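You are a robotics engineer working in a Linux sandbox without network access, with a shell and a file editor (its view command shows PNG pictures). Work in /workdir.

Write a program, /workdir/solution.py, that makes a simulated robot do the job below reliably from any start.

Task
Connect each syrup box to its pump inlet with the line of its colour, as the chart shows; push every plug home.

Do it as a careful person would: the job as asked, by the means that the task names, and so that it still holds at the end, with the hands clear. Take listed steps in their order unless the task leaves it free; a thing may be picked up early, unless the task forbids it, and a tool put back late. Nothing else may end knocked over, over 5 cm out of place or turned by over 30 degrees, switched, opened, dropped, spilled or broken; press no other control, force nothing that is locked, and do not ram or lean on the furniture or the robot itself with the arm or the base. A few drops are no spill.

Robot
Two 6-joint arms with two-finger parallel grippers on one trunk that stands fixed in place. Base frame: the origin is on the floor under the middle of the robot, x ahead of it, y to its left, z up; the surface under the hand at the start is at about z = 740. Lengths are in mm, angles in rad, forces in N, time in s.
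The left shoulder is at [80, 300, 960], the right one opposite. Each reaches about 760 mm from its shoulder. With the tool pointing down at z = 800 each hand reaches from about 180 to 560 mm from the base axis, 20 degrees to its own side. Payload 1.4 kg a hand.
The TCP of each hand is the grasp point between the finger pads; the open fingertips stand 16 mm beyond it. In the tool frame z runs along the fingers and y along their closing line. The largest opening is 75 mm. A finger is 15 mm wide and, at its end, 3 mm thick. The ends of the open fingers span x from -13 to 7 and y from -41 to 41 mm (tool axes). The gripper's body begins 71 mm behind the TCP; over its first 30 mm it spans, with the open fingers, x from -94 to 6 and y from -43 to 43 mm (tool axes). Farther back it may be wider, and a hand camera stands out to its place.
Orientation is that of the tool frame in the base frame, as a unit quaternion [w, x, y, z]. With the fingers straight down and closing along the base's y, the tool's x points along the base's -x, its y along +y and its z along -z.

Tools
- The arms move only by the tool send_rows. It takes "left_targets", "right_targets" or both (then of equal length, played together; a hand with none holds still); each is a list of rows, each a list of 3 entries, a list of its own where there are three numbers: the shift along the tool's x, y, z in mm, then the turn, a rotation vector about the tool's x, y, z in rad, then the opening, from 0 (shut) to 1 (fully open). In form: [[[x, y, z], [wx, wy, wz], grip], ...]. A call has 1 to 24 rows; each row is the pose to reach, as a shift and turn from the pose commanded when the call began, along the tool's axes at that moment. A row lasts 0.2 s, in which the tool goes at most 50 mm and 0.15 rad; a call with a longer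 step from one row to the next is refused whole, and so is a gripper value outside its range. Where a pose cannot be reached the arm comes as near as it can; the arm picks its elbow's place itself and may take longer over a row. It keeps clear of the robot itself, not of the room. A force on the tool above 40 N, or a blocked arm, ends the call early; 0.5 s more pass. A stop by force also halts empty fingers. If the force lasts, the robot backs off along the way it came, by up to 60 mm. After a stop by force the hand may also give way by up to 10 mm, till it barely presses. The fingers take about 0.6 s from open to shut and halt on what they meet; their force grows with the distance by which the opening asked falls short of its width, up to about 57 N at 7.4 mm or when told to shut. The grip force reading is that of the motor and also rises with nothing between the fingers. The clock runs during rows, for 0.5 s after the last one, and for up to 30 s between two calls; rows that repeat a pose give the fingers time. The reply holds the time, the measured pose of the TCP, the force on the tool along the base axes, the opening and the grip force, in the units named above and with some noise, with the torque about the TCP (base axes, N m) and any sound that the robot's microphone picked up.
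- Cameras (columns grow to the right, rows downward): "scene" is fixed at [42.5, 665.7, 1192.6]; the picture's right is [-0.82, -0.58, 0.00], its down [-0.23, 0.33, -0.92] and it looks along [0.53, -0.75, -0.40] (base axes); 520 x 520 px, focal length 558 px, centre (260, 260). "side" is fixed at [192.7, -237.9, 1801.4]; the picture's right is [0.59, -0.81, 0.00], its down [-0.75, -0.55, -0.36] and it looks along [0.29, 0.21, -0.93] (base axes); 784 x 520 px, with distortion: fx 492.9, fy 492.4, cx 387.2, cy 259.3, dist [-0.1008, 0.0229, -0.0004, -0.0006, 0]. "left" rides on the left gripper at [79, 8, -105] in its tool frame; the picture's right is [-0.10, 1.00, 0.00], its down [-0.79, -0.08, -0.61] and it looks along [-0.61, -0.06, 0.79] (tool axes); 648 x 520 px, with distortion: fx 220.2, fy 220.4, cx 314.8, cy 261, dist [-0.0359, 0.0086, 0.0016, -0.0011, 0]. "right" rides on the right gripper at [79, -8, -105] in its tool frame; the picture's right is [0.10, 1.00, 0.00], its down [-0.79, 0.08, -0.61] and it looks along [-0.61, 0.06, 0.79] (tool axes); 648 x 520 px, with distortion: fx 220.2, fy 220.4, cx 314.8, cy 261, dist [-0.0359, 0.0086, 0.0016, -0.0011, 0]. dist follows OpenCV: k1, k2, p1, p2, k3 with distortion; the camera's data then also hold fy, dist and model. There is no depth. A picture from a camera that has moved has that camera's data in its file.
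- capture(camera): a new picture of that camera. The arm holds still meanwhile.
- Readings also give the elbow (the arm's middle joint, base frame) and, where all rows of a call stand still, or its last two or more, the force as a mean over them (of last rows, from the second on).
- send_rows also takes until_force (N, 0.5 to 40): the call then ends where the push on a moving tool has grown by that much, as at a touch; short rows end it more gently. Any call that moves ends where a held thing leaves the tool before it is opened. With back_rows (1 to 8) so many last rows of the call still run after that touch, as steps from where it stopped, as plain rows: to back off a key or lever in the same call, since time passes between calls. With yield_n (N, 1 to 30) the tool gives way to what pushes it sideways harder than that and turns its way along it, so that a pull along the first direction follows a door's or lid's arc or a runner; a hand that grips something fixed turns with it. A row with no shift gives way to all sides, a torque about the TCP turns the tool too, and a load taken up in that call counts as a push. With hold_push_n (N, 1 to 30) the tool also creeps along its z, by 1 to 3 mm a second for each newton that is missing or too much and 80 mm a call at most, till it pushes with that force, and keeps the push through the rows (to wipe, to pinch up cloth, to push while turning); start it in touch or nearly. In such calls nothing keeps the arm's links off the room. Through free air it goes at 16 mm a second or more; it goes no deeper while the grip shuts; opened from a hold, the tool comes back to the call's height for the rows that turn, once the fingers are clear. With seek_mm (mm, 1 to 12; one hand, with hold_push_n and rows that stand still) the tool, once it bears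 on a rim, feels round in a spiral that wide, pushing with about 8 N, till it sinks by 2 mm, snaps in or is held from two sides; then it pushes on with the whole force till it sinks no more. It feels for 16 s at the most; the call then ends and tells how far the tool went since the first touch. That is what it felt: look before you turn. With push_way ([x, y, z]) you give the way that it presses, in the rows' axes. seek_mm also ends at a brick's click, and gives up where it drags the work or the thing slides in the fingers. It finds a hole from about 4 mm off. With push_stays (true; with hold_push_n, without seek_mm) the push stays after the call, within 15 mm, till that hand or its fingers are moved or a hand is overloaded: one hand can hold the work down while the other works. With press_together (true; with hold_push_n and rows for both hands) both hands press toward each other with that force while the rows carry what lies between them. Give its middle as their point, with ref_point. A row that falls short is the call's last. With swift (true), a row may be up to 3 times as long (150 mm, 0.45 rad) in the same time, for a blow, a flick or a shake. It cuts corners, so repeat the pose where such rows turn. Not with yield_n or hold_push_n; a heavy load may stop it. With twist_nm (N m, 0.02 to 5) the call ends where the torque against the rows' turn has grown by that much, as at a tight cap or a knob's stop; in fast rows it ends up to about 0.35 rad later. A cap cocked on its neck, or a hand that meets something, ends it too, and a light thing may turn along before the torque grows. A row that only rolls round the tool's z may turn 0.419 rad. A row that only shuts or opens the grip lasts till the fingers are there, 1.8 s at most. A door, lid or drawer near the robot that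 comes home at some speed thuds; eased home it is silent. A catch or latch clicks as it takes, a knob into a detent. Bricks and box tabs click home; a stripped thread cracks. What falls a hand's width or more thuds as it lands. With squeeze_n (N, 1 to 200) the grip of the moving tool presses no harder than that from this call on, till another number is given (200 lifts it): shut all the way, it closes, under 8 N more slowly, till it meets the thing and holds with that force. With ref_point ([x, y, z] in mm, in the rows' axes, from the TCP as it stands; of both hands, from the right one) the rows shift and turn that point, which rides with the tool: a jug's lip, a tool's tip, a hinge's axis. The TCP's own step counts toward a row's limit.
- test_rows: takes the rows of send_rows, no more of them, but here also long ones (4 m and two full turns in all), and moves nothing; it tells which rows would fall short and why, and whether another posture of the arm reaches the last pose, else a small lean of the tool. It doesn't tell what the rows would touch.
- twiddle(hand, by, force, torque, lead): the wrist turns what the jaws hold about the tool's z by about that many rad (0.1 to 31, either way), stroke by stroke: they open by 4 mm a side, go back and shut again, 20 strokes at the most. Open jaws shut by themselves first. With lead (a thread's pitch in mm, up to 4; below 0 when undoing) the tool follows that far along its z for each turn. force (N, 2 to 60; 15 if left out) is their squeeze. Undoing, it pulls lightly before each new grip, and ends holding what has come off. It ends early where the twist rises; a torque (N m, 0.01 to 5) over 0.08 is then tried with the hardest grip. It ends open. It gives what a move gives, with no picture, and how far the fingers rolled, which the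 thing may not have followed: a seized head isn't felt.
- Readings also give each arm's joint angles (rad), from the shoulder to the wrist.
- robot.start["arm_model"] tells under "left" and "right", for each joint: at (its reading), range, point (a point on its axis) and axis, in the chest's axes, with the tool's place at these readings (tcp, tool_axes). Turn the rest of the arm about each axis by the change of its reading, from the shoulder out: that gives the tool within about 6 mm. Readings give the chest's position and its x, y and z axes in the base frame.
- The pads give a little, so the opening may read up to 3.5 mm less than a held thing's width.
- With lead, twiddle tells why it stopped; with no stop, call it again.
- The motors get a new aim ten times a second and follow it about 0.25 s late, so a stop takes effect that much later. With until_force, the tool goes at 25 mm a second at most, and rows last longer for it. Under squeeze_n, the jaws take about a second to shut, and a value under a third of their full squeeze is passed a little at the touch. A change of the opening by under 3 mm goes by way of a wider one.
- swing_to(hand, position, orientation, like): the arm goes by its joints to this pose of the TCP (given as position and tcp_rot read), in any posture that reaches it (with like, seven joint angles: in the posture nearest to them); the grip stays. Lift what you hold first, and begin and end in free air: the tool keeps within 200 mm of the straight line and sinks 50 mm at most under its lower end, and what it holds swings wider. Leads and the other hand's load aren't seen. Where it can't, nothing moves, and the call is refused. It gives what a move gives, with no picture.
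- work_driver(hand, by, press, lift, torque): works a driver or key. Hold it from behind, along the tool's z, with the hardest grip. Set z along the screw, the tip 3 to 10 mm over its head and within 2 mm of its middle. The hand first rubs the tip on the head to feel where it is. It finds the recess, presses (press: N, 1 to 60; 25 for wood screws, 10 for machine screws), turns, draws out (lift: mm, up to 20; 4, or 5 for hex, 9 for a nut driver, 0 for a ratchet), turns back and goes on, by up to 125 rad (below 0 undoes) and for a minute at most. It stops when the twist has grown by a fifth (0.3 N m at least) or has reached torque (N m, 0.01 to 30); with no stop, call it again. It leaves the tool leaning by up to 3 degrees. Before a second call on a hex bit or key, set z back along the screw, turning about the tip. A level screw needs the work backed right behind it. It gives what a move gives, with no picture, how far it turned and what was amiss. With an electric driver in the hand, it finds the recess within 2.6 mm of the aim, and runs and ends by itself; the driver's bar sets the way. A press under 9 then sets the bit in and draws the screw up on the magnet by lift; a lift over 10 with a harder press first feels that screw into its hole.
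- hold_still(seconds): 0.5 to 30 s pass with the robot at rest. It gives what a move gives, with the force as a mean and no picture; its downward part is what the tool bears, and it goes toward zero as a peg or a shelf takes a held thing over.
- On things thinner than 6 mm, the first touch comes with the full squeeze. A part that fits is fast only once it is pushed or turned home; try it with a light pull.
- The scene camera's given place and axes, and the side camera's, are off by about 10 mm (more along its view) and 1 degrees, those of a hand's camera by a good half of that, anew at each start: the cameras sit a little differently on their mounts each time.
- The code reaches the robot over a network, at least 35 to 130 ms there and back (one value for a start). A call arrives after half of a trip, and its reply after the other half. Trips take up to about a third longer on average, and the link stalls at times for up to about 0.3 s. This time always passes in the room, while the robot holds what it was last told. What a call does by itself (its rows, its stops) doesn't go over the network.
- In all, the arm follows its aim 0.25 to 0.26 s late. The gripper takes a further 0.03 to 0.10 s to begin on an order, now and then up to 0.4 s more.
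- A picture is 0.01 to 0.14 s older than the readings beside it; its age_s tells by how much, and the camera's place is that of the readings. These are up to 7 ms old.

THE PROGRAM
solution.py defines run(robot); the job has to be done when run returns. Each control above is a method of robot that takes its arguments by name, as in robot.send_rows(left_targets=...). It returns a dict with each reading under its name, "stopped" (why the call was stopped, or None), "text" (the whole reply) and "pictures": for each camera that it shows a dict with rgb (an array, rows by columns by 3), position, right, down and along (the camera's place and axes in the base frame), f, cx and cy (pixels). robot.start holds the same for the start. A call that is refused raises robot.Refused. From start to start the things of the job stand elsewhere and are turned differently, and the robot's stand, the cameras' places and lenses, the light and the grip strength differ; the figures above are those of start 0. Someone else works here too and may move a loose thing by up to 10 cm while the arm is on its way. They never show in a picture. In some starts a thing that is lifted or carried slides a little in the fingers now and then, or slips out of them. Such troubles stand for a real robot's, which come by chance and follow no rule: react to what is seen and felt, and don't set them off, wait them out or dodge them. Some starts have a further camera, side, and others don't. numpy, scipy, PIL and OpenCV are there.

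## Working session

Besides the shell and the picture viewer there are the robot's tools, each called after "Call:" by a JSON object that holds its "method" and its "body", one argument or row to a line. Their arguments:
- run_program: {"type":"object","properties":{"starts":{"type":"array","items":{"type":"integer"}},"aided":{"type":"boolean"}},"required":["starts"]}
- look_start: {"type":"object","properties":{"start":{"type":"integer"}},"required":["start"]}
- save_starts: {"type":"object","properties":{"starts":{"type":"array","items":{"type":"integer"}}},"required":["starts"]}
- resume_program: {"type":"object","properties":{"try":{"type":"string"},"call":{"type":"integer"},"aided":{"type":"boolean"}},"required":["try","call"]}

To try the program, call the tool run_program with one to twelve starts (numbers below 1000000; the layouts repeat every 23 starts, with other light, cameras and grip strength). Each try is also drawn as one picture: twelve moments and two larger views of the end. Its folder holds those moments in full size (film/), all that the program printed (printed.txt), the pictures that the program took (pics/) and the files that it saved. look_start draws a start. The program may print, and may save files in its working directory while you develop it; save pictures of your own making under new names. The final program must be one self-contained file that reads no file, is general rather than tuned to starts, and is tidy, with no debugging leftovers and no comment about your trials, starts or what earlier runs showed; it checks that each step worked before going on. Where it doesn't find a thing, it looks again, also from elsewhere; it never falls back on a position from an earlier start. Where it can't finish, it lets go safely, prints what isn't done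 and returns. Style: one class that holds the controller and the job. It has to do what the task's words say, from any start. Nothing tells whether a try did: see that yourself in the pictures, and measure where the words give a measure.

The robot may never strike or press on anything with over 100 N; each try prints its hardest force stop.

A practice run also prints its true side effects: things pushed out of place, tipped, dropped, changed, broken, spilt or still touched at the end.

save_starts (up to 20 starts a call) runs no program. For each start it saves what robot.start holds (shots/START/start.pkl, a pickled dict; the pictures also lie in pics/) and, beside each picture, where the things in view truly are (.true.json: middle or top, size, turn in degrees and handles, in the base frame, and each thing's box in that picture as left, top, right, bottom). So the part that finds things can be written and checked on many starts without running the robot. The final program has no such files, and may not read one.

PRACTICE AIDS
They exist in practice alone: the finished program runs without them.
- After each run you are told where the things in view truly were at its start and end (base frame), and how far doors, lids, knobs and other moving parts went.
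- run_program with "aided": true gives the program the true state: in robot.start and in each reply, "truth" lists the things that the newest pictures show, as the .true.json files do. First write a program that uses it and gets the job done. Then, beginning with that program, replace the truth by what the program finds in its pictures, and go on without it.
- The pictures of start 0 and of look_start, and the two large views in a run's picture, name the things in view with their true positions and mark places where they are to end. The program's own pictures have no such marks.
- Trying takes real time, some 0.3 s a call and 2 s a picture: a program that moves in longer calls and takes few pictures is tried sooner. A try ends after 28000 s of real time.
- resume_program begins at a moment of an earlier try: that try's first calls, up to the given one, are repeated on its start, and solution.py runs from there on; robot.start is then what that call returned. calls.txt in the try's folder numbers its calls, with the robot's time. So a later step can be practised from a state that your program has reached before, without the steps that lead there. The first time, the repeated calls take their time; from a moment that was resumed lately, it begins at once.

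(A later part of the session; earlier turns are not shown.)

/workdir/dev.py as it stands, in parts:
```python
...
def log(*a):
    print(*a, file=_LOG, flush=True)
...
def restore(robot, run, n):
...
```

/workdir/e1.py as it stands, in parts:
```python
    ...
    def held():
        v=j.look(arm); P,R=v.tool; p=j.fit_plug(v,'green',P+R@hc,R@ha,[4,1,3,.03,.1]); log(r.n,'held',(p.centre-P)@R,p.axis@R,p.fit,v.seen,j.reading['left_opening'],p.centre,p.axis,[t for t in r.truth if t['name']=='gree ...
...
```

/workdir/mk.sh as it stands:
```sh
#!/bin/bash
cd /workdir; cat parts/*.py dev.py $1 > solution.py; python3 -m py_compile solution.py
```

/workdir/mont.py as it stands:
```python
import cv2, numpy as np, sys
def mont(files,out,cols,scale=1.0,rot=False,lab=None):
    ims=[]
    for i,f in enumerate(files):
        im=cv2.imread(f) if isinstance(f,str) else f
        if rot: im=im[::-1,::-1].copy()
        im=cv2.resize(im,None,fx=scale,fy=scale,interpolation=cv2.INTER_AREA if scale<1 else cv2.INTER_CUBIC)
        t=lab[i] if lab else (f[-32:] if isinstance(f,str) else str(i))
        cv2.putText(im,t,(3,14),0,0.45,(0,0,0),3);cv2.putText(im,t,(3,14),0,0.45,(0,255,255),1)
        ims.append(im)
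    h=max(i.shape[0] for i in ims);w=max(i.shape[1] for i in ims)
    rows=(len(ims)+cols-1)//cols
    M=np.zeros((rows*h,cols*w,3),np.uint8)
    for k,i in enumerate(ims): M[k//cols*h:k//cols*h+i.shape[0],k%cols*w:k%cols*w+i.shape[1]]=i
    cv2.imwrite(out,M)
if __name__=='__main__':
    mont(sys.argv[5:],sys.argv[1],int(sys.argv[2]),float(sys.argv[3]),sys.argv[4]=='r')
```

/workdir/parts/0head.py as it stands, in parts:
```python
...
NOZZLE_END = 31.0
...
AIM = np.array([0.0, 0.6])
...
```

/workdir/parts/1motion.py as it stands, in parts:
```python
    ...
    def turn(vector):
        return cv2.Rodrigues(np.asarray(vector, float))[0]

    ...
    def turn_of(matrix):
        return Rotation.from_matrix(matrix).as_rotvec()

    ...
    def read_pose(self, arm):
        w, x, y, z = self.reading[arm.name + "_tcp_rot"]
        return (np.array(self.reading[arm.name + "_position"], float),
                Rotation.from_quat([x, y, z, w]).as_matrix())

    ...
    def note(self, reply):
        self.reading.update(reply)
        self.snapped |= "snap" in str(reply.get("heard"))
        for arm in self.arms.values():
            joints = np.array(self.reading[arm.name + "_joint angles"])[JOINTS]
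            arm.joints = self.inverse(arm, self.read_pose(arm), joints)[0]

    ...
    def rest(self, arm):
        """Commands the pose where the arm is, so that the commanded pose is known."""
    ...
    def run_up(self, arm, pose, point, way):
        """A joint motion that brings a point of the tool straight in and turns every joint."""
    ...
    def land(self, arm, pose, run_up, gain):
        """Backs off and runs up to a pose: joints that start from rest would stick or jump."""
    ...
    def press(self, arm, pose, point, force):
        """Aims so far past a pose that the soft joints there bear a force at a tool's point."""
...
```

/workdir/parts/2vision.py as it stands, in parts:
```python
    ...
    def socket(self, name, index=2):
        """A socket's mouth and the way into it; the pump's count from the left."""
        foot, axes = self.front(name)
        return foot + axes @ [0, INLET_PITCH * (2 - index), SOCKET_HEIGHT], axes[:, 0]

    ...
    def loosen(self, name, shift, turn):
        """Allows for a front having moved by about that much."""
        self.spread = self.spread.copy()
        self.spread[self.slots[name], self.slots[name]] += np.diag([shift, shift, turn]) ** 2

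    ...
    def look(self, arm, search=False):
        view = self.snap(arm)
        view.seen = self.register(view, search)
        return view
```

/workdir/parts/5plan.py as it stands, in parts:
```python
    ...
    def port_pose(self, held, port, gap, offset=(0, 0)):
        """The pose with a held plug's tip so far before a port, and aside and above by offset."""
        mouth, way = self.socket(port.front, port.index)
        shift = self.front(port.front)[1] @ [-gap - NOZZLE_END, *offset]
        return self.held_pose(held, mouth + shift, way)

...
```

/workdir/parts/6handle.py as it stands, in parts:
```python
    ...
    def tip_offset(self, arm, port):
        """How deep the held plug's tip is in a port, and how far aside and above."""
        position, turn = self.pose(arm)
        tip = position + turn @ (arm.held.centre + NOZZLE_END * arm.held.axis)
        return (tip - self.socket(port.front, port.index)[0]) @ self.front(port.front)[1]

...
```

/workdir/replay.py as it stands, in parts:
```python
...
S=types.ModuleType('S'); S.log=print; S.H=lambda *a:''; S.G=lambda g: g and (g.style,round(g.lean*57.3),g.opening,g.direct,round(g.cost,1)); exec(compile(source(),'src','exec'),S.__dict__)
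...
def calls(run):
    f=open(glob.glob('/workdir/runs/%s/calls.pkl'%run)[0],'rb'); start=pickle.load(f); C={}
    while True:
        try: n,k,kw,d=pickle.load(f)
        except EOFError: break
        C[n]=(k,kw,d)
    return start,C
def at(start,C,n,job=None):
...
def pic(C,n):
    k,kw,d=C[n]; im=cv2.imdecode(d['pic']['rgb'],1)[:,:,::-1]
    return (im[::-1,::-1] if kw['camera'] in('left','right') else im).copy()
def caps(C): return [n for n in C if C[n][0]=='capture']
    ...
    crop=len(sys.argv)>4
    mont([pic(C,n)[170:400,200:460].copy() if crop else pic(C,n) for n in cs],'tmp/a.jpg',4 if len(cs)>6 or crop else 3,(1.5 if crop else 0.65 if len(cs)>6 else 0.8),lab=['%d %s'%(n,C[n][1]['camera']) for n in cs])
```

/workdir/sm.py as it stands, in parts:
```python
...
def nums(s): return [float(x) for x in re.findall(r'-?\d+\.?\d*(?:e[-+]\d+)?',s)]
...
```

```bash
cd /workdir && grep -h STOPPED runs/013*/log.txt | sed 's/^#[0-9]* //; s/[0-9.]\+/N/g' | sort | uniq -c; awk '/^HANDLE 61 /,/^HANDLE 157/' runs/013_start0/log.txt | grep -v '^   ?' | cut -c1-170;  grep -h present runs/013*/log.txt | sed 's/.*held/held/' | head -24
```

```text
     32 STOPPED stopped in row N (left hand): the arm was blocked; the commanded pose is now the measured one
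     22 STOPPED stopped in row N (right hand): the arm was blocked; the commanded pose is now the measured one
HANDLE 61 88.2 yellow yellow ('left', 1, 40) lean0 o33 direct 0.0
 look_for 63 [(array([ 0.35,  0.52, -0.35]), 66, np.float64(1.31), np.float64(0.69))]
  hoses 18
  clasp 66 ('left', 1, 40) lean0 o26 direct 0.0 -3.0 [-0.72  1.22  2.85] width 16.5
 present 69 True [542.92 159.34  -0.01] held [-8.73 -0.   16.97] 41.2 true-est [1.53 0.05 0.18] yaw 90.0/-0.9 tilt 90/91.1
  hold 69 [-0.4 -0.8] 0.41
  gap 11 72 True [-14.56  -1.14  -0.62]
  gap 5 74 True [-5.42  1.03  0.67]
  peck 75 [0.  0.6] [ 1.81 -0.35 -0.55]
   F 3.0 [2.53 0.34 0.07] [-2.7, 0.9, 0.1] False
   F 6.5 [6.12 0.84 0.83] [-5.9, 1.8, -1.2] False
   F 6.5 [8.45 0.85 0.95] [-7.4, 0.7, -1.7] False
   F 10.0 [12.09  1.39  1.74] [-9.1, 1.1, -1.9] False
   F 10.0 [13.11  1.51  1.52] [-12.9, 2.0, 0.1] False
   F 13.5 [15.32  1.77  2.32] [-16.8, 2.0, 0.7] False
#82 STOPPED stopped in row 2 (left hand): the arm was blocked; the commanded pose is now the measured one
#82   ~ heard: snap
   F 17.0 [16.64 -0.24  0.01] [-1.9, 0.7, 0.7] True
 DONE 86
HANDLE 91 129.7 red pump ('right', 1, 40) lean0 o33 direct 0.0
 look_for 93 [(array([ 0.35, -0.63, -0.67]), -82, np.float64(1.4), np.float64(0.92))]
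  clasp 96 ('right', 1, 40) lean0 o33 direct 0.0 -3.0 [1.67 1.96 2.79] width 16.6
 present 100 True [542.55 -37.91  -0.  ] held [-6.64 -0.   15.78] 41.6 true-est [ 0.81 -0.25  0.71] yaw 101.0/-0.7 tilt 92/89.6
  hold 100 [ 0.4 -0.2] 0.51
  gap 11 103 True [-9.88 -0.98  1.65]
  gap 5 105 True [-4.57 -0.07  0.9 ]
  peck 106 [0.  0.6] [1.25 1.27 0.29]
   F 3.0 [2.94 0.46 1.05] [-3.5, -1.3, -0.7] False
   F 6.5 [ 4.15 -0.3   1.53] [-7.6, -0.7, -1.1] False
  peck 110 [0.  2.6] [ 1.55 -0.04  2.27]
   F 3.0 [ 2.45 -0.75  2.67] [-5.3, -2.2, 0.6] False
   F 6.5 [ 3.56 -1.57  3.56] [-9.9, -1.5, -0.1] False
  peck 114 [ 0.  -1.2] [ 2.12 -0.31 -1.65]
   F 3.0 [ 5.43  0.09 -0.42] [-4.1, -1.8, -0.5] False
   F 6.5 [ 8.86 -0.43  0.14] [-8.8, -1.9, -0.9] False
   F 10.0 [14.08 -1.02  0.98] [-12.0, -3.1, -0.6] False
   F 10.0 [15.56 -1.3   0.83] [-14.0, -2.2, 1.1] False
   F 13.5 [17.08 -1.93  1.42] [-15.6, -1.3, 0.4] False
#120   ~ heard: snap
   F 17.0 [22.11 -2.26  2.37] [-18.3, -0.9, -0.5] True
 DONE 123
HANDLE 128 183.3 green green ('right', 1, 40) lean10 o33 direct 0.3
 look_for 130 [(array([ 0.7 , -0.7 , -0.52]), -83, np.float64(1.42), np.float64(0.9))]
  clasp 133 ('right', 1, 40) lean20 o33 direct 0.7 -3.0 [2.12 2.03 4.59] width 16.5
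 present 136 True [ 540.31 -486.18    0.01] held [-4.88 -0.   17.12] 40.6 true-est [ 6.18  0.41 -2.55] yaw 89.0/-0.4 tilt 90/90.9
  hold 136 [-0.2 -2. ] 0.35
  gap 11 139 True [-13.59  -2.68   1.43]
  gap 5 141 True [-5.99 -0.6  -0.45]
  peck 142 [0.  0.6] [ 1.19  1.09 -0.18]
   F 3.0 [2.02 1.48 0.58] [-4.4, 0.1, -0.5] False
   F 6.5 [4.78 1.72 1.14] [-6.9, 1.3, -0.4] False
   F 10.0 [10.14  2.2   2.06] [-9.4, 2.0, -2.1] False
   F 10.0 [11.54  2.41  1.65] [-13.7, 2.2, 0.1] False
   F 13.5 [13.78  2.67  2.41] [-16.8, 2.5, 0.6] False
#148 STOPPED stopped in row 2 (right hand): the arm was blocked; the commanded pose is now the measured one
#148   ~ heard: snap
   F 17.0 [14.38  0.85  0.42] [-1.2, 0.1, 0.2] True
 DONE 152
HANDLE 157 224.9 green pump ('right', 1, 40) lean0 o33 direct 0.0
held [-6.38  0.   15.11] 40.7 true-est [3.65 0.11 0.31] yaw -98.0/0.2 tilt 91/89.4
held [-8.73 -0.   16.97] 41.2 true-est [1.53 0.05 0.18] yaw 90.0/-0.9 tilt 90/91.1
held [-6.64 -0.   15.78] 41.6 true-est [ 0.81 -0.25  0.71] yaw 101.0/-0.7 tilt 92/89.6
held [-4.88 -0.   17.12] 40.6 true-est [ 6.18  0.41 -2.55] yaw 89.0/-0.4 tilt 90/90.9
held [-7.79 -0.   16.37] 40.7 true-est [ 1.87  0.07 -0.51] yaw 90.0/0.9 tilt 90/90.2
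held [-7.25  0.   18.44] 40.9 true-est [-0.35 -0.06 -2.97] yaw 90.0/-0.2 tilt 90/90.2
held [-6.14  0.   14.96] 41.7 true-est [ 4.06 -0.93 -4.82] yaw -89.0/0.1 tilt 90/91.1
held [-9.79  0.   18.2 ] 41.2 true-est [ 4.3  -1.19  0.11] yaw -88.0/0.6 tilt 90/91.1
held [-7.2   0.   15.74] 40.7 true-est [ 2.06 -1.08  0.05] yaw -87.0/0.2 tilt 91/89.6
held [-7.33  0.   15.97] 41.0 true-est [ 1.87 -1.38 -0.26] yaw 90.0/-0.4 tilt 90/90.9
held [-7.95 -0.   16.47] 41.1 true-est [10.11  1.23 -0.2 ] yaw 48.0/1.0 tilt 91/90.0
held [-8.02  0.   16.83] 41.3 true-est [13.17  0.02 -0.77] yaw -76.0/0.7 tilt 92/89.9
held [-7.22  0.   15.96] 41.0 true-est [10.81  0.86 -0.2 ] yaw -70.0/0.9 tilt 92/89.0
held [-3.2  -0.   22.82] 40.0 true-est [7.61 0.46 1.26] yaw -78.0/-0.4 tilt 89/90.8
held [-6.74  0.   15.69] 41.3 true-est [20.15  0.45  0.47] yaw -92.0/1.0 tilt 90/91.7
held [-1.3  -0.   20.34] 40.7 true-est [21.79  1.83  3.87] yaw -123.0/-0.8 tilt 103/88.5
held [-7.48 -0.   15.82] 40.2 true-est [11.87  0.41 -1.3 ] yaw -85.0/0.5 tilt 89/91.1
held [-7.59  0.   15.78] 40.2 true-est [ 9.99 -0.2   0.04] yaw -126.0/1.1 tilt 93/90.0
held [-8.51  0.   17.23] 40.2 true-est [-3.88  1.36  0.57] yaw 89.0/0.7 tilt 87/91.4
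held [-3.78 -0.   13.69] 41.6 true-est [-3.86  0.72  0.06] yaw 93.0/0.9 tilt 88/90.3
held [-7.92 -0.   16.09] 40.7 true-est [12.79  0.74 -0.83] yaw 90.0/0.9 tilt 92/90.2
held [-6.47 -0.   20.57] 40.6 true-est [11.48  1.47  0.14] yaw -147.0/1.3 tilt 91/89.5
held [-6.29 -0.   17.59] 41.4 true-est [-8.98  6.91 -0.81] yaw 94.0/-0.7 tilt 90/90.4
held [-8.85 -0.   17.56] 41.3 true-est [-11.84   7.19   0.14] yaw 93.0/-0.9 tilt 91/90.6
```

```bash
cd /workdir && cat > t_b.py <<'E'
from replay import *
import re
for run in ['013_start0','013_start1','013_start4']:
    start,C=calls(run); j,_=at(start,C,2); cmd={}; o=[];ok=[]
    for n in sorted(C):
        k,kw,d=C[n]
        if k=='capture': continue
        prev={h:(j.read_pose(a),a.joints,j.reading[h+'_force'],j.reading['clock']) for h,a in j.arms.items()}
        j.note(d)
        if k=='swing_to': cmd[kw['hand']]=prev[kw['hand']][0]; continue
        h='left' if 'left_targets' in kw else 'right'; rows=kw[h+'_targets']; P,R=cmd[h]; a=j.arms[h]
        i=int(re.search(r'row (\d+)',d['stopped'])[1])-1 if d['stopped'] else -1
        cmd[h]=(P+R@rows[i][0],R@j.turn(rows[i][1])); (p,r),q,F,t=prev[h]
        if d['stopped']: o.append([n,i+1,len(rows),np.linalg.norm(P-p),np.linalg.norm(cmd[h][0]-p),100*np.linalg.norm(j.turn_of(r.T@cmd[h][1])),-F[0],10*(d['clock']-t),'snap' in str(d.get('heard'))])
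        else:
            p,r=j.read_pose(a); ok.append([n,np.linalg.norm(cmd[h][0]-p),100*np.linalg.norm(j.turn_of(r.T@cmd[h][1])),-d[h+'_force'][0],10*(d['clock']-t),'snap' in str(d.get('heard'))])
    print(run); print(np.array(o).round().astype(int)[:14].T); ok=np.array(ok); print(ok[np.argsort(-ok[:,1])[:10]].round().astype(int).T)
E
python3 t_b.py; awk '/present 445/,/peck 4[89]/' runs/013_start1/log.txt | cut -c1-150 | head -22
```

```text
013_start0
[[ 82 148 178 244 258 274 301 317 365 395]
 [  2   2   2   2   2   2   2   2   2   2]
 [  2   2   2   2   2   2   2   2   2   2]
 [107 101 102  88  84 114  88 113 102 119]
 [137 130 131 120 117 146 120 145 130 150]
 [ 44  44  43  38  37  47  37  46  42  47]
 [ 17  17  16  12   7  15   8  17  16  16]
 [ 15  15  15  15  16  15  15  15  15  15]
 [  1   1   1   0   0   1   0   1   1   1]]
[[ 53 394 217 273 316 120  81 364 177 147]
 [120 119 118 114 113 113 107 102 102 101]
 [ 40  37  40  37  36  39  34  33  33  34]
 [ 19  16  19  15  17  18  17  16  16  17]
 [ 10  10   9  10   9  10   9  10  10  10]
 [  1   0   1   0   0   1   0   0   0   0]]
013_start1
[[ 91 129 159 176 205 381 457 472 488 504 520 536 552 580]
 [  2   2   2   2   2   2   2   2   2   2   2   2   2   2]
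 [  2   2   2   2   2   2   2   2   2   2   2   2   2   2]
 [ 80 109  95  95 121 104 110 109 109 109 109 109 110 107]
 [112 139 122 122 154 134 141 140 140 140 140 139 141 138]
 [ 36  46  41  41  49  45  46  45  46  46  46  46  46  45]
 [ 12  16  16  14  17  17  19  18  18  16  18  17  16  17]
 [ 15  15  15  15  14  15  16  15  17  15  15  14  14  15]
 [  0   1   0   1   1   0   0   0   0   0   0   0   0   0]]
[[204 456 741 551 471 487 128 519 535 503]
 [121 110 110 110 109 109 109 109 109 109]
 [ 39  36  35  36  35  36  36  36  36  36]
 [ 17  19  16  16  18  18  16  18  17  16]
 [ 11   9  10  11  10  10   9  10  10  10]
 [  0   0   0   0   0   0   0   0   0   0]]
013_start4
[[146 175 203 224 261 298 316 379 407 470]
 [  2   2   2   2   2   2   2   2   2   2]
 [  2   2   2   2   2   2   2   2   2   2]
 [106 106  88 114 105 121 123 117  96 116]
 [137 134 121 146 134 149 151 144 122 147]
 [ 44  44  37  47  44  50  51  49  41  48]
 [ 15  17  10  16  16  17  20  17  15  16]
 [ 15  15  15  15  15  15  15  14  16  14]
 [  1   1   0   1   1   0   0   0   1   1]]
[[315 297 336 378 469 223  79 118 145 174]
 [123 121 120 117 116 114 113 108 106 106]
 [ 42  40  41  40  37  36  38  37  34  34]
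 [ 20  17  19  17  16  16  18  17  15  17]
 [  9  10  10  10  10  10  10  10  10  10]
 [  0   0   1   0   0   0   1   1   0   0]]
 present 445 True [529.65 359.94   0.01] held [-8.51  0.   17.23] 40.2 true-est [-3.88  1.36  0.57] yaw 89.0/0.7 tilt 87/91.4
  hold 445 [0.6 1. ] 0.37
  gap 11 448 True [-11.02   1.76   1.33]
  gap 5 450 True [-7.64  0.82  0.57]
  peck 451 [0.  0.6] [ 2.59 -0.    0.72]
   F 3.0 [14.99  2.56 11.57] [-2.3, 0.5, 0.8] False
   F 6.5 [20.09  2.3  14.47] [-9.7, -0.9, 1.4] False
   F 6.5 [20.29  2.33 14.05] [-10.0, -0.2, 3.1] False
   F 10.0 [21.16  2.55 14.77] [-15.6, -0.1, 3.5] False
   F 13.5 [22.18  2.22 15.54] [-19.2, -0.3, 2.1] False
#457 STOPPED stopped in row 2 (left hand): the arm was blocked; the commanded pose is now the measured one
   F 17.0 [19.54  3.53 12.75] [-0.7, -0.4, 0.3] False
  gap 11 464 True [-9.59  1.85  4.01]
  gap 5 466 True [-5.68  0.21  0.11]
  peck 467 [0.  2.6] [2.49 0.4  1.59]
   F 3.0 [16.33  2.41 13.38] [-1.6, -0.3, 1.4] False
   F 6.5 [19.5   2.39 14.87] [-11.3, 0.5, 1.5] False
   F 10.0 [20.83  2.51 15.39] [-15.7, -0.4, 3.2] False
   F 13.5 [21.58  2.43 16.04] [-18.1, 0.3, 1.6] False
#472 STOPPED stopped in row 2 (left hand): the arm was blocked; the commanded pose is now the measured one
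   F 17.0 [18.31  3.56 13.05] [-1.1, 0.7, 0.6] False
  gap 11 479 True [-10.4    3.1    2.98]
```

```bash
cd /workdir && cat > t_c.py <<'E'
from replay import *
import re
ims=[];lab=[]
for run in sorted(glob.glob('runs/013*')):
    start,C=calls(run[5:])
    for m in re.finditer(r'set_down (\d+) (.*)\n look_for (\d+) (.*)',open(run+'/log.txt').read()):
        n=int(m[3]); print(run[-1],n,re.sub(r'array|np.float64|[()\[\],]','',m[2]+' | '+m[4])); ims.append(pic(C,n)[190:380,230:430].copy()); lab.append('%s %d'%(run[-1],n))
mont(ims,'tmp/a.jpg',5,1.5,lab=lab)
E
python3 t_c.py
```

```text
0 338 472.27  60.   749.   0 16.2 |  2.12 10.93 -0.04 12 0.87 0.28
1 101 359.45 120.   749.   -75 16.4 |  6.41  7.49 -0.83 -62 1.15 0.56
1 257 422.61 140.   749.   0 16.5 |  43.35 -19.61   0.03 178 0.89 0.33  69.3  -20.41  -0.38 -1 0.83 0.5
1 312 422.4 140.  749.  -15 16.3 | 32.32 19.35 -0.26 9 0.98 0.77
1 330  422.16 -240.    749.   -75 16.3 | -1.26 -4.49 -0.35 -77 1.29 0.74
1 414 442.15 160.   749.   -15 16.5 | 
1 439 442.61 340.   749.   90 16.7 |  4.43 -7.84 -0.81 111 1.21 0.61
1 562 462.66 360.   749.   0 16.4 | -10.57   4.28  -0.98 29 1.27 0.81
1 793  443.01 -220.    749.   -30 16.3 |  5.16 -8.19 -0.05 -53 0.88 0.41
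3 318  480.7 -360.   749.  0 16.5 |  27.08 -10.83  -0.23 -17 1.1 0.87
3 450 399.97 220.   749.   75 16.9 | -31.05  -1.88  -0.45 102 1.27 0.79
3 469 399.97 220.   749.   75 16.5 |  1.26 -0.34 -0.37 94 1.27 0.79
4 355 385.44 180.   749.   60 16.3 |  6.81 12.22 -0.3  84 1.12 0.79
4 443 385.63 240.   749.   75 16.6 |  0.5  -2.34 -0.79 84 1.28 0.73
```

View /workdir/tmp/a.jpg

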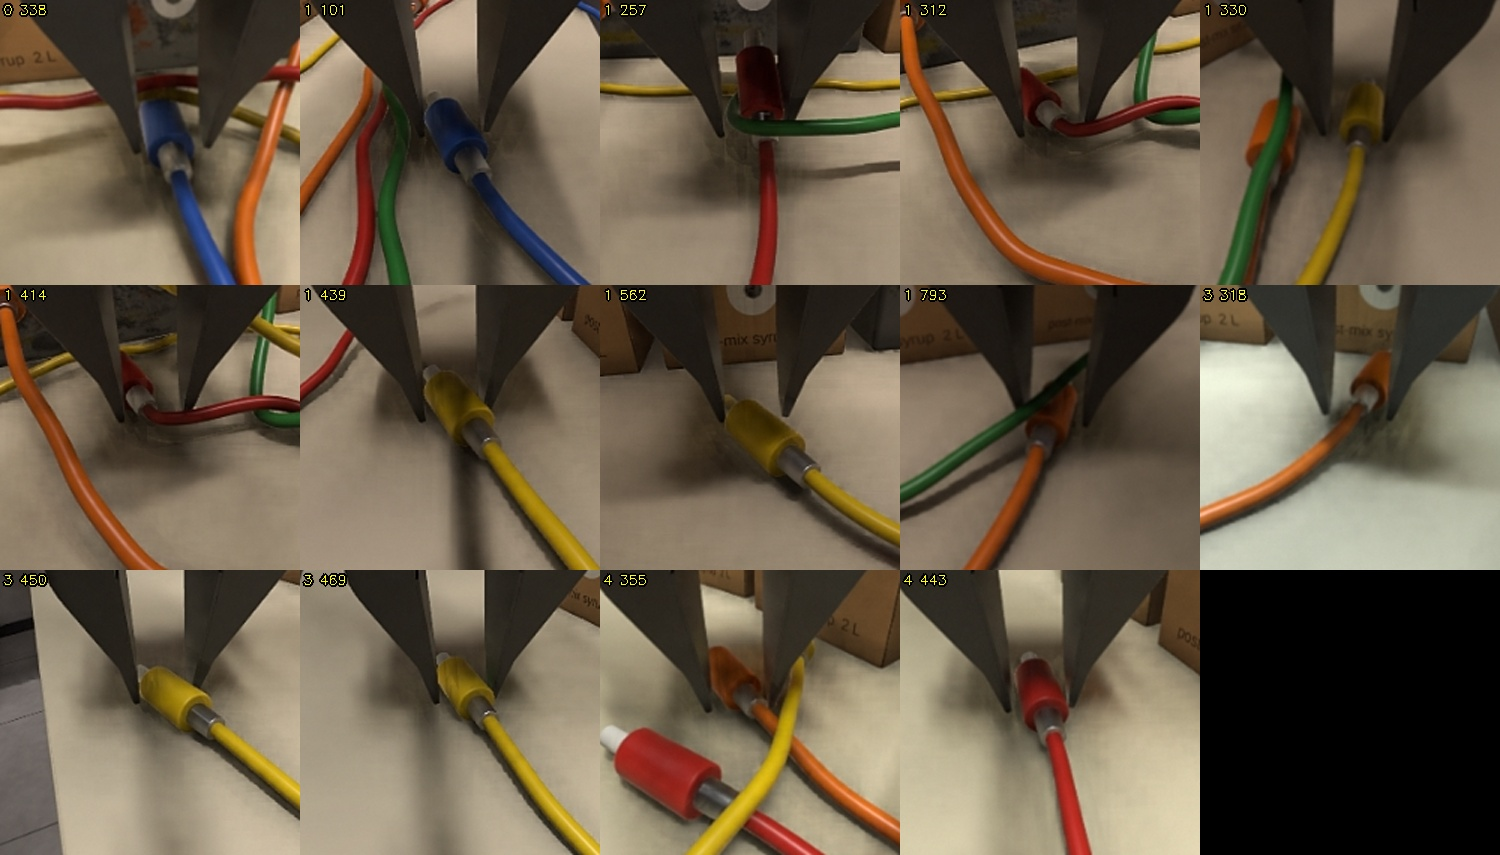

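```bash
cd /workdir && cat > t_d.py <<'E'
from replay import *
import re
from sm import nums
S.log=lambda *a: None
L=[];O=[]
for run in sorted(glob.glob('runs/'+sys.argv[1])):
    start,C=calls(run[5:]); txt=open(run+'/log.txt').read()
    for blk in txt.split('HANDLE ')[1:]:
        t=blk.split()
        pk=[nums(x) for x in re.findall(r'peck (.*)',blk)]
        L+=[[p[3],p[4]-p[1],p[5]-p[2],i==0] for i,p in enumerate(pk)]
        m=re.search(r'DONE (\d+)',blk)
        if not m: continue
        n=int(re.findall(r'gap \d+ (\d+)',blk)[-1]); j,arm=at(start,C,n); port=[p for p in j.ports if p.colour==t[2] and p.front==t[3]][0]
        j.loosen(port.front,.5,.005); j.look(arm); e=int(m[1])
        while C[e][0]=='capture' or C[e][2][arm.name+'_opening']>19: e-=1
        j.note(C[e][2]); o=j.tip_offset(arm,port); O.append(o)
        print(run[9:],t[0],t[2][:3],t[3][:4],arm.name[0],o.round(1),' pecks',*['(%.1f %.1f)'%(p[4],p[5]) for p in pk[-7:]])
L=np.array(L); O=np.array(O); print(np.median(O,0),O.std(0))
for f in (1,0): print(np.median(L[L[:,3]==f],0),np.percentile(L[L[:,3]==f],[16,84],axis=0).ravel())
E
python3 t_d.py '013*'
```

```text
start0 32 yel pump r [16.7  0.   1.2]  pecks (-0.6 -0.4)
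start0 61 yel yell l [16.7 -0.7  0.3]  pecks (-0.3 -0.6)
start0 91 red pump r [18.3  0.1 -0.3]  pecks (1.3 0.3) (-0.0 2.3) (-0.3 -1.6)
start0 128 gre gree r [14.5  0.8  0.8]  pecks (1.1 -0.2)
start0 157 gre pump r [17.8  0.4  0.8]  pecks (-0.1 0.6)
start0 187 ora pump l [20.2  1.   0.1]  pecks (1.2 -0.1) (-0.3 3.3) (-0.1 -1.3)
start0 225 red red l [14.6 -0.   1.1]  pecks (-0.2 -0.0) (0.0 -0.0) (0.1 -1.5)
start0 283 blu blue r [14.6  1.6  0.7]  pecks (0.9 -0.1) (0.6 0.4)
start0 345 blu pump l [16.8 -1.6  1.6]  pecks (0.5 0.3)
start0 374 ora oran r [16.3  0.4  0.3]  pecks (-0.2 0.6)
start1 108 ora pump l [17.2  0.2 -1.6]  pecks (0.2 0.3)
start1 138 gre pump l [16.5 -0.5  0.3]  pecks (-0.5 1.0) (-0.0 1.1)
start1 185 gre gree r [16.5  1.5  0.6]  pecks (-0.5 -1.1)
start1 214 red red l [14.6  1.   0.4]  pecks (0.6 -0.3)
start1 319 yel pump r [17.6 -1.2  0.6]  pecks (-0.5 0.9)
start1 689 yel yell l [18.4  3.   4.1]  pecks (-0.2 -0.1) (-0.5 3.9) (0.2 -0.8) (1.4 1.1) (-2.6 0.5) (0.5 4.5)
start1 751 red pump l [18.1 -0.9  0.5]  pecks (0.2 -0.6)
start3 32 yel pump r [16.2  0.6  0.5]  pecks (1.5 0.4)
start3 60 red pump r [19.   0.4 -0.2]  pecks (-0.6 1.2) (0.8 3.1) (1.1 -1.2)
start3 97 gre gree r [14.6 -1.1 -0.5]  pecks (-0.2 -0.8)
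start3 126 blu pump r [14.3 -0.8  0.8]  pecks (1.7 -1.0) (-0.9 0.1)
start3 159 gre pump r [14.2  0.7  0.4]  pecks (0.3 -0.4)
start3 196 blu blue r [14.8  0.3  0.4]  pecks (0.5 -0.0)
start3 331 ora oran r [11.7 -0.4  0. ]  pecks (0.3 -0.9) (0.7 -0.2) (0.5 -1.1)
start3 381 ora pump r [15.4 -0.6  0.3]  pecks (-0.5 -0.3)
start3 458 yel yell l [13.5  0.5  1.5]  pecks (0.7 0.2)
start4 33 yel pump r [19.4  0.6 -0.7]  pecks (0.6 1.4) (-0.7 -0.2) (1.6 1.0) (2.5 1.7) (-1.0 2.4) (0.3 3.5) (0.2 -2.4)
start4 87 red pump r [18.8  0.6 -0.4]  pecks (0.7 0.7) (1.1 2.2) (1.4 -1.6)
start4 126 blu blue r [13.2  0.5  0.8]  pecks (0.4 -0.0)
start4 155 blu pump l [18.6  0.9  0.2]  pecks (0.2 0.7)
start4 184 ora oran r [15.5 -0.5  0.5]  pecks (-0.3 -0.1) (0.2 1.6) (0.8 -1.7)
start4 233 gre gree r [16.2 -0.1 -0.1]  pecks (0.1 -0.1) (-0.0 1.2) (0.2 -0.9)
start4 270 gre pump r [16.9  1.1  5.5]  pecks (0.1 -1.1) (0.1 1.5) (-0.1 -2.5) (1.9 1.2) (-1.2 0.5) (1.2 4.4)
start4 344 ora pump l [10.  -0.3  1.6]  pecks (1.9 -1.4) (1.3 -0.8) (0.7 -6.6) (3.2 -4.6) (-0.9 -4.2) (1.2 1.3)
start4 432 red red l [16.9 -0.4  0.2]  pecks (0.0 0.7) (-0.3 2.5) (0.0 -0.3)
[16.47  0.32  0.45] [2.18 0.9  1.22]
[ 1.17  0.14 -0.61  1.  ] [ 0.25 -0.47 -1.39  1.    1.77  0.83  0.13  1.  ]
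[ 0.93  0.16 -0.33  0.  ] [-1.99 -1.08 -2.94  0.    2.3   0.98  0.98  0.  ]
```

```bash
cd /workdir && awk '/^HANDLE 225 /,/^HANDLE 325/' runs/013_start3/log.txt | grep -v '^   ?' | cut -c1-130 | head -34; awk '/^HANDLE 283 /,/^HANDLE 326/' runs/013_start0/log.txt | grep -v '^   ?' | cut -c1-130 | head -16; python3 - <<'E'
from replay import *
start,C=calls('013_start3'); cs=[n for n in caps(C) if 233<=n<=275][:8]; ims=[pic(C,n)[200:330,270:400].copy() for n in cs]; lab=list(map(str,cs))
for n in cs: print(n,[(t['centre'],t['yaw'],t.get('tilt')) for t in C[n][2]['truth'] if t['name'] in('orange plug','mango syrup box')])
start,C=calls('013_start0'); cs=[n for n in caps(C) if 291<=n<=317][:7]; ims+=[pic(C,n)[200:330,270:400].copy() for n in cs]; lab+=list(map(str,cs))
mont(ims,'tmp/a.jpg',5,2.4,lab=lab)
E
```

```text
HANDLE 225 328.2 orange orange ('right', 1, 40) lean0 o33 direct 0.0
 look_for 227 [(array([ 0.95, -0.24, -0.36]), -93, np.float64(1.17), np.float64(0.56))]
  clasp 230 ('right', 1, 40) lean0 o33 direct 0.0 -3.0 [1.65 0.17 3.54] width 16.5
 present 233 True [ 549.05 -369.55   -0.01] held [-6.92 -0.   15.46] 40.8 true-est [-1.85  8.18 -0.72] yaw -87.0/-0.7 tilt 90/91.0
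  hold 233 [0.  0.2] 0.58
  gap 11 236 True [-12.55  -2.49   0.65]
  gap 5 238 True [-6.08 -0.6   1.33]
  peck 239 [0.  0.6] [ 0.34 -0.27  0.2 ]
   F 3.0 [ 0.85 -0.19  0.79] [-3.9, 1.1, -0.4] False
   F 6.5 [2.39 0.34 1.69] [-5.5, 0.8, -1.4] False
   F 10.0 [4.84 0.52 2.32] [-8.3, 0.1, -2.4] False
#243 STOPPED stopped in row 2 (right hand): the arm was blocked; the commanded pose is now the measured one
   F 13.5 [ 6.33 -0.65  0.61] [-0.8, -0.3, 1.3] False
  gap 11 250 True [-9.02 -2.66  3.52]
  gap 5 252 True [-7.07 -0.1  -0.47]
  peck 253 [0.  2.6] [-0.49 -0.14  0.2 ]
   F 3.0 [ 0.23 -0.04  1.13] [-3.1, 0.5, -0.7] False
   F 6.5 [1.57 0.76 1.93] [-5.9, -0.1, -1.9] False
   F 10.0 [5.22 0.93 2.33] [-9.2, 0.9, -1.7] False
   F 10.0 [9.02 0.8  2.48] [-9.9, 0.6, -2.4] False
   F 10.0 [9.88 0.68 2.26] [-12.2, -1.1, -0.7] False
#259 STOPPED stopped in row 2 (right hand): the arm was blocked; the commanded pose is now the measured one
   F 13.5 [ 7.91 -0.41  0.24] [-2.1, 0.1, 0.4] False
  gap 11 266 True [-10.86  -1.7    1.78]
  gap 5 268 True [-5.32  0.23 -0.01]
  peck 269 [ 0.  -1.2] [-3.22  1.29 -2.17]
   F 3.0 [-2.48  1.95 -1.34] [-5.5, -0.6, 2.4] False
   F 6.5 [-1.46  2.24 -0.57] [-8.1, -0.3, 1.9] False
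  peck 273 [1.7 0.9] [-1.89  0.73 -0.53]
   F 3.0 [-1.27  1.17 -0.02] [-4.1, -0.8, 1.5] False
   F 6.5 [1.82 1.23 1.69] [-4.9, -0.4, -1.4] False
   F 10.0 [7.06 1.12 2.39] [-7.8, -1.3, -3.3] False
   F 10.0 [9.14 0.74 2.06] [-12.1, 0.3, -0.8] False
   F 13.5 [11.12  1.09  2.63] [-16.6, 0.1, 0.0] False
HANDLE 283 394.5 blue blue ('right', 1, 40) lean0 o33 direct 0.0
 look_for 285 [(array([-0.23, -0.53, -0.29]), -76, np.float64(1.39), np.float64(0.85))]
  clasp 288 ('right', 1, 40) lean0 o33 direct 0.0 -3.0 [-2.35 -1.08  3.25] width 16.6
 present 291 True [ 541.84 -234.28    0.  ] held [-9.79  0.   18.2 ] 41.2 true-est [ 4.3  -1.19  0.11] yaw -88.0/0.6 tilt 90/91.1
  hold 291 [0.2 0. ] 0.68
  gap 11 294 True [-14.47   7.24   0.45]
  gap 5 296 True [-5.4   0.16  0.15]
  peck 297 [0.  0.6] [ 0.8   0.87 -0.11]
   F 3.0 [1.42 2.86 0.99] [-2.9, -0.1, -0.9] False
   F 6.5 [3.57 1.76 1.6 ] [-6.0, -0.7, -1.1] False
   F 10.0 [6.61 1.21 2.4 ] [-8.1, -2.1, -2.6] False
#301 STOPPED stopped in row 2 (right hand): the arm was blocked; the commanded pose is now the measured one
   F 13.5 [8.87 1.54 0.57] [0.0, -0.1, 0.7] False
  gap 11 308 True [-3.44 -1.67  4.26]
  gap 5 310 True [-3.3  -1.22  2.3 ]
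  peck 311 [0.  2.6] [0.39 0.57 0.4 ]
233 [([444.0, 187.0, 749.0], -5.0, 90), ([468.0, -357.0, 790.0], -87.0, 90), ([620.0, -360.0, 807.0], -90.0, 0)]
236 [([444.0, 180.0, 749.0], -6.0, 90), ([506.0, -363.0, 785.0], -93.0, 91), ([620.0, -360.0, 807.0], -90.0, 0)]
238 [([444.0, 180.0, 749.0], -6.0, 90), ([513.0, -361.0, 786.0], -93.0, 91), ([620.0, -360.0, 807.0], -90.0, 0)]
247 [([444.0, 180.0, 749.0], -6.0, 90), ([502.0, -358.0, 784.0], -94.0, 91), ([620.0, -360.0, 807.0], -90.0, 0)]
250 [([444.0, 178.0, 749.0], -6.0, 90), ([510.0, -363.0, 788.0], -93.0, 91), ([620.0, -360.0, 807.0], -90.0, 0)]
252 [([444.0, 178.0, 749.0], -6.0, 90), ([512.0, -361.0, 784.0], -92.0, 91), ([620.0, -360.0, 807.0], -90.0, 0)]
263 [([444.0, 178.0, 749.0], -6.0, 90), ([500.0, -358.0, 784.0], -92.0, 90), ([620.0, -360.0, 807.0], -90.0, 0)]
266 [([444.0, 178.0, 749.0], -6.0, 90), ([508.0, -363.0, 786.0], -92.0, 91), ([620.0, -360.0, 807.0], -90.0, 0)]
```

View /workdir/tmp/a.jpg

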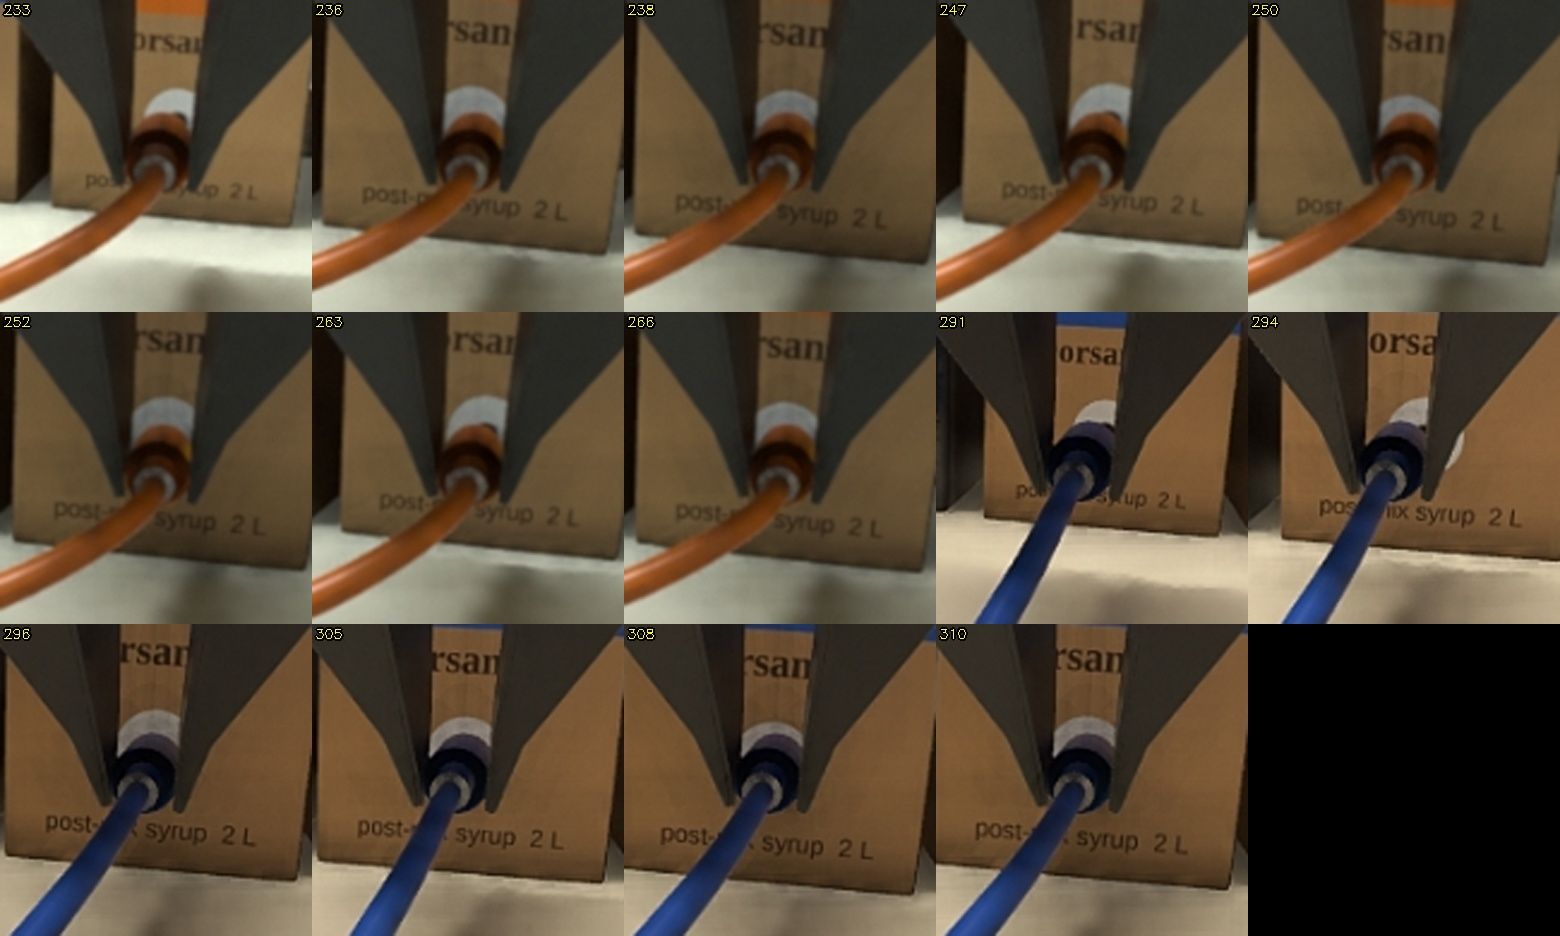

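```bash
cd /workdir && grep -m8 'gap\|peck\| F ' runs/013_start0/log.txt; cat > e11.py <<'E'
def run(robot):
    r,j=restore(robot,'013_start0',45)
    arm=j.arms['right']; port=[p for p in j.ports if p.colour=='yellow' and p.front=='pump'][0]
    j.note(robot.start); j.look(arm)
    tip=arm.held.centre+NOZZLE_END*arm.held.axis; way=j.socket('pump',port.index)[1]
    ru=j.run_up(arm,j.port_pose(arm.held,port,0),tip,way)
    j.land(arm,j.port_pose(arm.held,port,-2,AIM),ru,0)
    send=j.send
    def go(F,**opt):
        j.send=lambda arm,aims: send(arm,aims,**opt)
        t=j.reading['clock']; q=arm.joints
        d=j.tip_offset(arm,port)[0]; ok=j.press(arm,j.port_pose(arm.held,port,-d,AIM),tip,F*way); j.send=send
        log(F,opt,ok,j.tip_offset(arm,port),j.reading['right_force'],(arm.aim-arm.joints).round(3),round(j.reading['clock']-t,1))
        return ok
    def fin(): j.rest(arm); log('rest',j.tip_offset(arm,port))
    go(4); go(20); fin()
    for F in (10,12,13,14,15,16,17,18):
        if not go(F): break
    fin()
    for opt in (dict(until_force=40),dict(swift=True),dict(yield_n=30)):
        for F in (10,14,17,20):
            if not go(F,**opt): break
        fin()
E
./mk.sh e11.py
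```

```text
  gap 11 43 True [-6.85  2.5   4.64]
  gap 5 45 True [-6.67 -0.79 -1.09]
  peck 46 [0.  0.6] [ 0.22 -0.57 -0.37]
   F 3.0 [ 2.11 -0.88  1.19] [-5.5, -1.6, 0.5] False
   F 6.5 [ 5.85 -0.58  1.41] [-6.2, 0.1, -1.4] False
   F 6.5 [ 7.36 -0.61  1.5 ] [-8.5, -0.5, 1.2] False
   F 10.0 [12.58 -1.1   2.51] [-10.5, -1.4, -1.5] False
   F 10.0 [13.79 -1.29  2.1 ] [-12.6, -1.8, 1.3] False
```

Call:
{"method": "resume_program", "body": {
  "try": "013_start0",
  "call": 45,
  "aided": true
}}

```text
start 0: the program ran to its end; ended at 103 s after 31 calls; force stops 0; side effects: syrup line yellow b is still touched; picture: runs/014_start0/film.png
truly, at the start (base frame, mm): red line middle [415.0, -178.0, 744.0]; red plug middle [417.0, 124.0, 749.0], turned 179.0 degrees; red plug middle [415.0, -480.0, 749.0], turned 0.0 degrees; yellow line middle [448.0, -157.0, 747.0]; yellow plug middle [480.0, 135.0, 749.0], turned -13.0 degrees; yellow plug middle [472.0, -451.0, 749.0], turned -180.0 degrees; blue line middle [329.0, -71.0, 744.0]; blue plug middle [328.0, 231.0, 749.0], turned 8.0 degrees; blue plug middle [330.0, -373.0, 749.0], turned 3.0 degrees; orange line middle [494.0, -58.0, 744.0]; orange plug middle [497.0, 243.0, 749.0], turned 2.0 degrees; orange plug middle [463.0, -357.0, 749.0], turned -26.0 degrees; green line middle [480.0, -22.0, 745.0]; green plug middle [445.0, 275.0, 749.0], turned -1.0 degrees; green plug middle [512.0, -319.0, 749.0], turned -174.0 degrees; cola syrup box middle [600.0, 290.0, 807.0], turned -90.0 degrees
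truly, at the end (base frame, mm): red line middle [372.0, -168.0, 744.0]; red plug middle [418.0, 122.0, 749.0], turned 158.0 degrees; red plug middle [415.0, -463.0, 749.0], turned 8.0 degrees; yellow line middle [411.0, -42.0, 751.0]; yellow plug middle [486.0, 186.0, 749.0], turned 158.0 degrees; yellow plug middle [533.0, -84.0, 785.0], turned -89.0 degrees; blue line middle [329.0, -71.0, 744.0]; blue plug middle [328.0, 231.0, 749.0], turned 7.0 degrees; blue plug middle [330.0, -373.0, 749.0], turned 3.0 degrees; orange line middle [453.0, -53.0, 745.0]; orange plug middle [506.0, 241.0, 749.0], turned 177.0 degrees; orange plug middle [446.0, -343.0, 749.0], turned 19.0 degrees; green line middle [464.0, -24.0, 745.0]; green plug middle [445.0, 277.0, 749.0], turned 0.0 degrees; green plug middle [513.0, -321.0, 749.0], turned -175.0 degrees; syrup pump unit middle [621.0, -38.0, 800.0], turned -90.0 degrees
```

```bash
cd /workdir; cut -c1-150 runs/014*/log.txt
```

```text
4 {} True [ 2.91 -0.52  1.12] [-4.5, -0.5, 0.0] [-0.01  0.01 -0.03 -0.06  0.02 -0.01] 0.9
#49 STOPPED stopped in row 6 (right hand): the arm was blocked; the commanded pose is now the measured one
20 {} False [12.05  0.93  1.07] [-1.8, 0.2, 1.7] [-0.  0. -0.  0. -0.  0.] 3.3
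rest [11.94  1.03  0.98]
10 {} True [14.65 -1.03  2.13] [-13.5, -1.4, -0.2] [-0.03  0.01 -0.07 -0.14  0.05 -0.01] 1.2
12 {} True [15.38 -1.36  2.49] [-14.7, -2.0, 1.7] [-0.04  0.01 -0.08 -0.2   0.06 -0.01] 0.8
13 {} True [15.84 -1.77  2.5 ] [-17.6, -1.6, 1.0] [-0.04  0.01 -0.08 -0.23  0.07 -0.01] 0.7
14 {} True [16.23 -1.88  2.79] [-17.2, -1.7, 1.6] [-0.04  0.01 -0.08 -0.24  0.07 -0.01] 0.8
#56   ~ heard: snap
15 {} True [19.56 -1.88  3.13] [-14.9, -1.3, -0.3] [-0.04 -0.   -0.08 -0.26  0.08 -0.01] 0.8
16 {} True [20.64 -1.92  3.32] [-19.0, -2.2, 1.2] [-0.05  0.   -0.09 -0.28  0.09 -0.01] 0.8
17 {} True [21.04 -2.11  3.41] [-22.7, -1.6, 1.8] [-0.05  0.   -0.1  -0.3   0.09 -0.01] 0.7
18 {} True [21.44 -2.4   3.41] [-22.9, -2.2, 4.2] [-0.05  0.   -0.11 -0.32  0.1  -0.01] 0.8
rest [16.85  0.09  0.73]
10 {'until_force': 40} True [18.88 -1.18  1.82] [-13.4, -0.7, -0.3] [-0.03  0.01 -0.05 -0.18  0.05 -0.01] 3.2
14 {'until_force': 40} True [20.31 -1.74  2.81] [-16.5, -1.6, 1.9] [-0.04  0.   -0.08 -0.25  0.08 -0.01] 1.9
17 {'until_force': 40} True [21.02 -2.27  3.39] [-21.0, -0.7, 0.0] [-0.05  0.   -0.1  -0.3   0.09 -0.01] 1.5
#64 STOPPED stopped in row 1 (right hand): the arm was blocked; the commanded pose is now the measured one
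20 {'until_force': 40} False [17.1   0.02  0.72] [-0.8, -0.9, 0.7] [-0. -0.  0. -0.  0.  0.] 2.8
rest [16.8   0.92  0.53]
10 {'swift': True} True [19.46 -1.54  2.02] [-11.2, 0.5, -0.4] [-0.03  0.   -0.05 -0.18  0.05 -0.01] 1.2
14 {'swift': True} True [20.67 -1.9   2.79] [-15.7, -1.4, 0.2] [-0.04  0.   -0.07 -0.26  0.08 -0.01] 1.0
17 {'swift': True} True [21.7  -2.27  3.29] [-20.0, -1.2, 1.3] [-0.05  0.   -0.09 -0.31  0.09 -0.01] 0.7
20 {'swift': True} True [22.41 -2.78  3.98] [-22.9, -1.8, 1.9] [-0.06 -0.   -0.11 -0.36  0.11 -0.01] 0.8
rest [17.7  -0.15  0.75]
10 {'yield_n': 30} True [19.74 -1.54  1.99] [-11.9, -0.2, 0.0] [-0.03  0.01 -0.05 -0.19  0.05 -0.01] 1.1
14 {'yield_n': 30} True [20.77 -1.95  2.6 ] [-15.2, -1.8, 1.0] [-0.04  0.   -0.07 -0.26  0.07 -0.01] 1.0
17 {'yield_n': 30} True [21.58 -2.43  3.31] [-20.0, -1.5, 2.0] [-0.05 -0.   -0.09 -0.31  0.09 -0.01] 0.8
20 {'yield_n': 30} True [22.41 -2.8   3.58] [-23.2, -2.2, 1.4] [-0.06 -0.   -0.11 -0.36  0.11 -0.01] 0.8
rest [17.69 -0.11  0.72]
```

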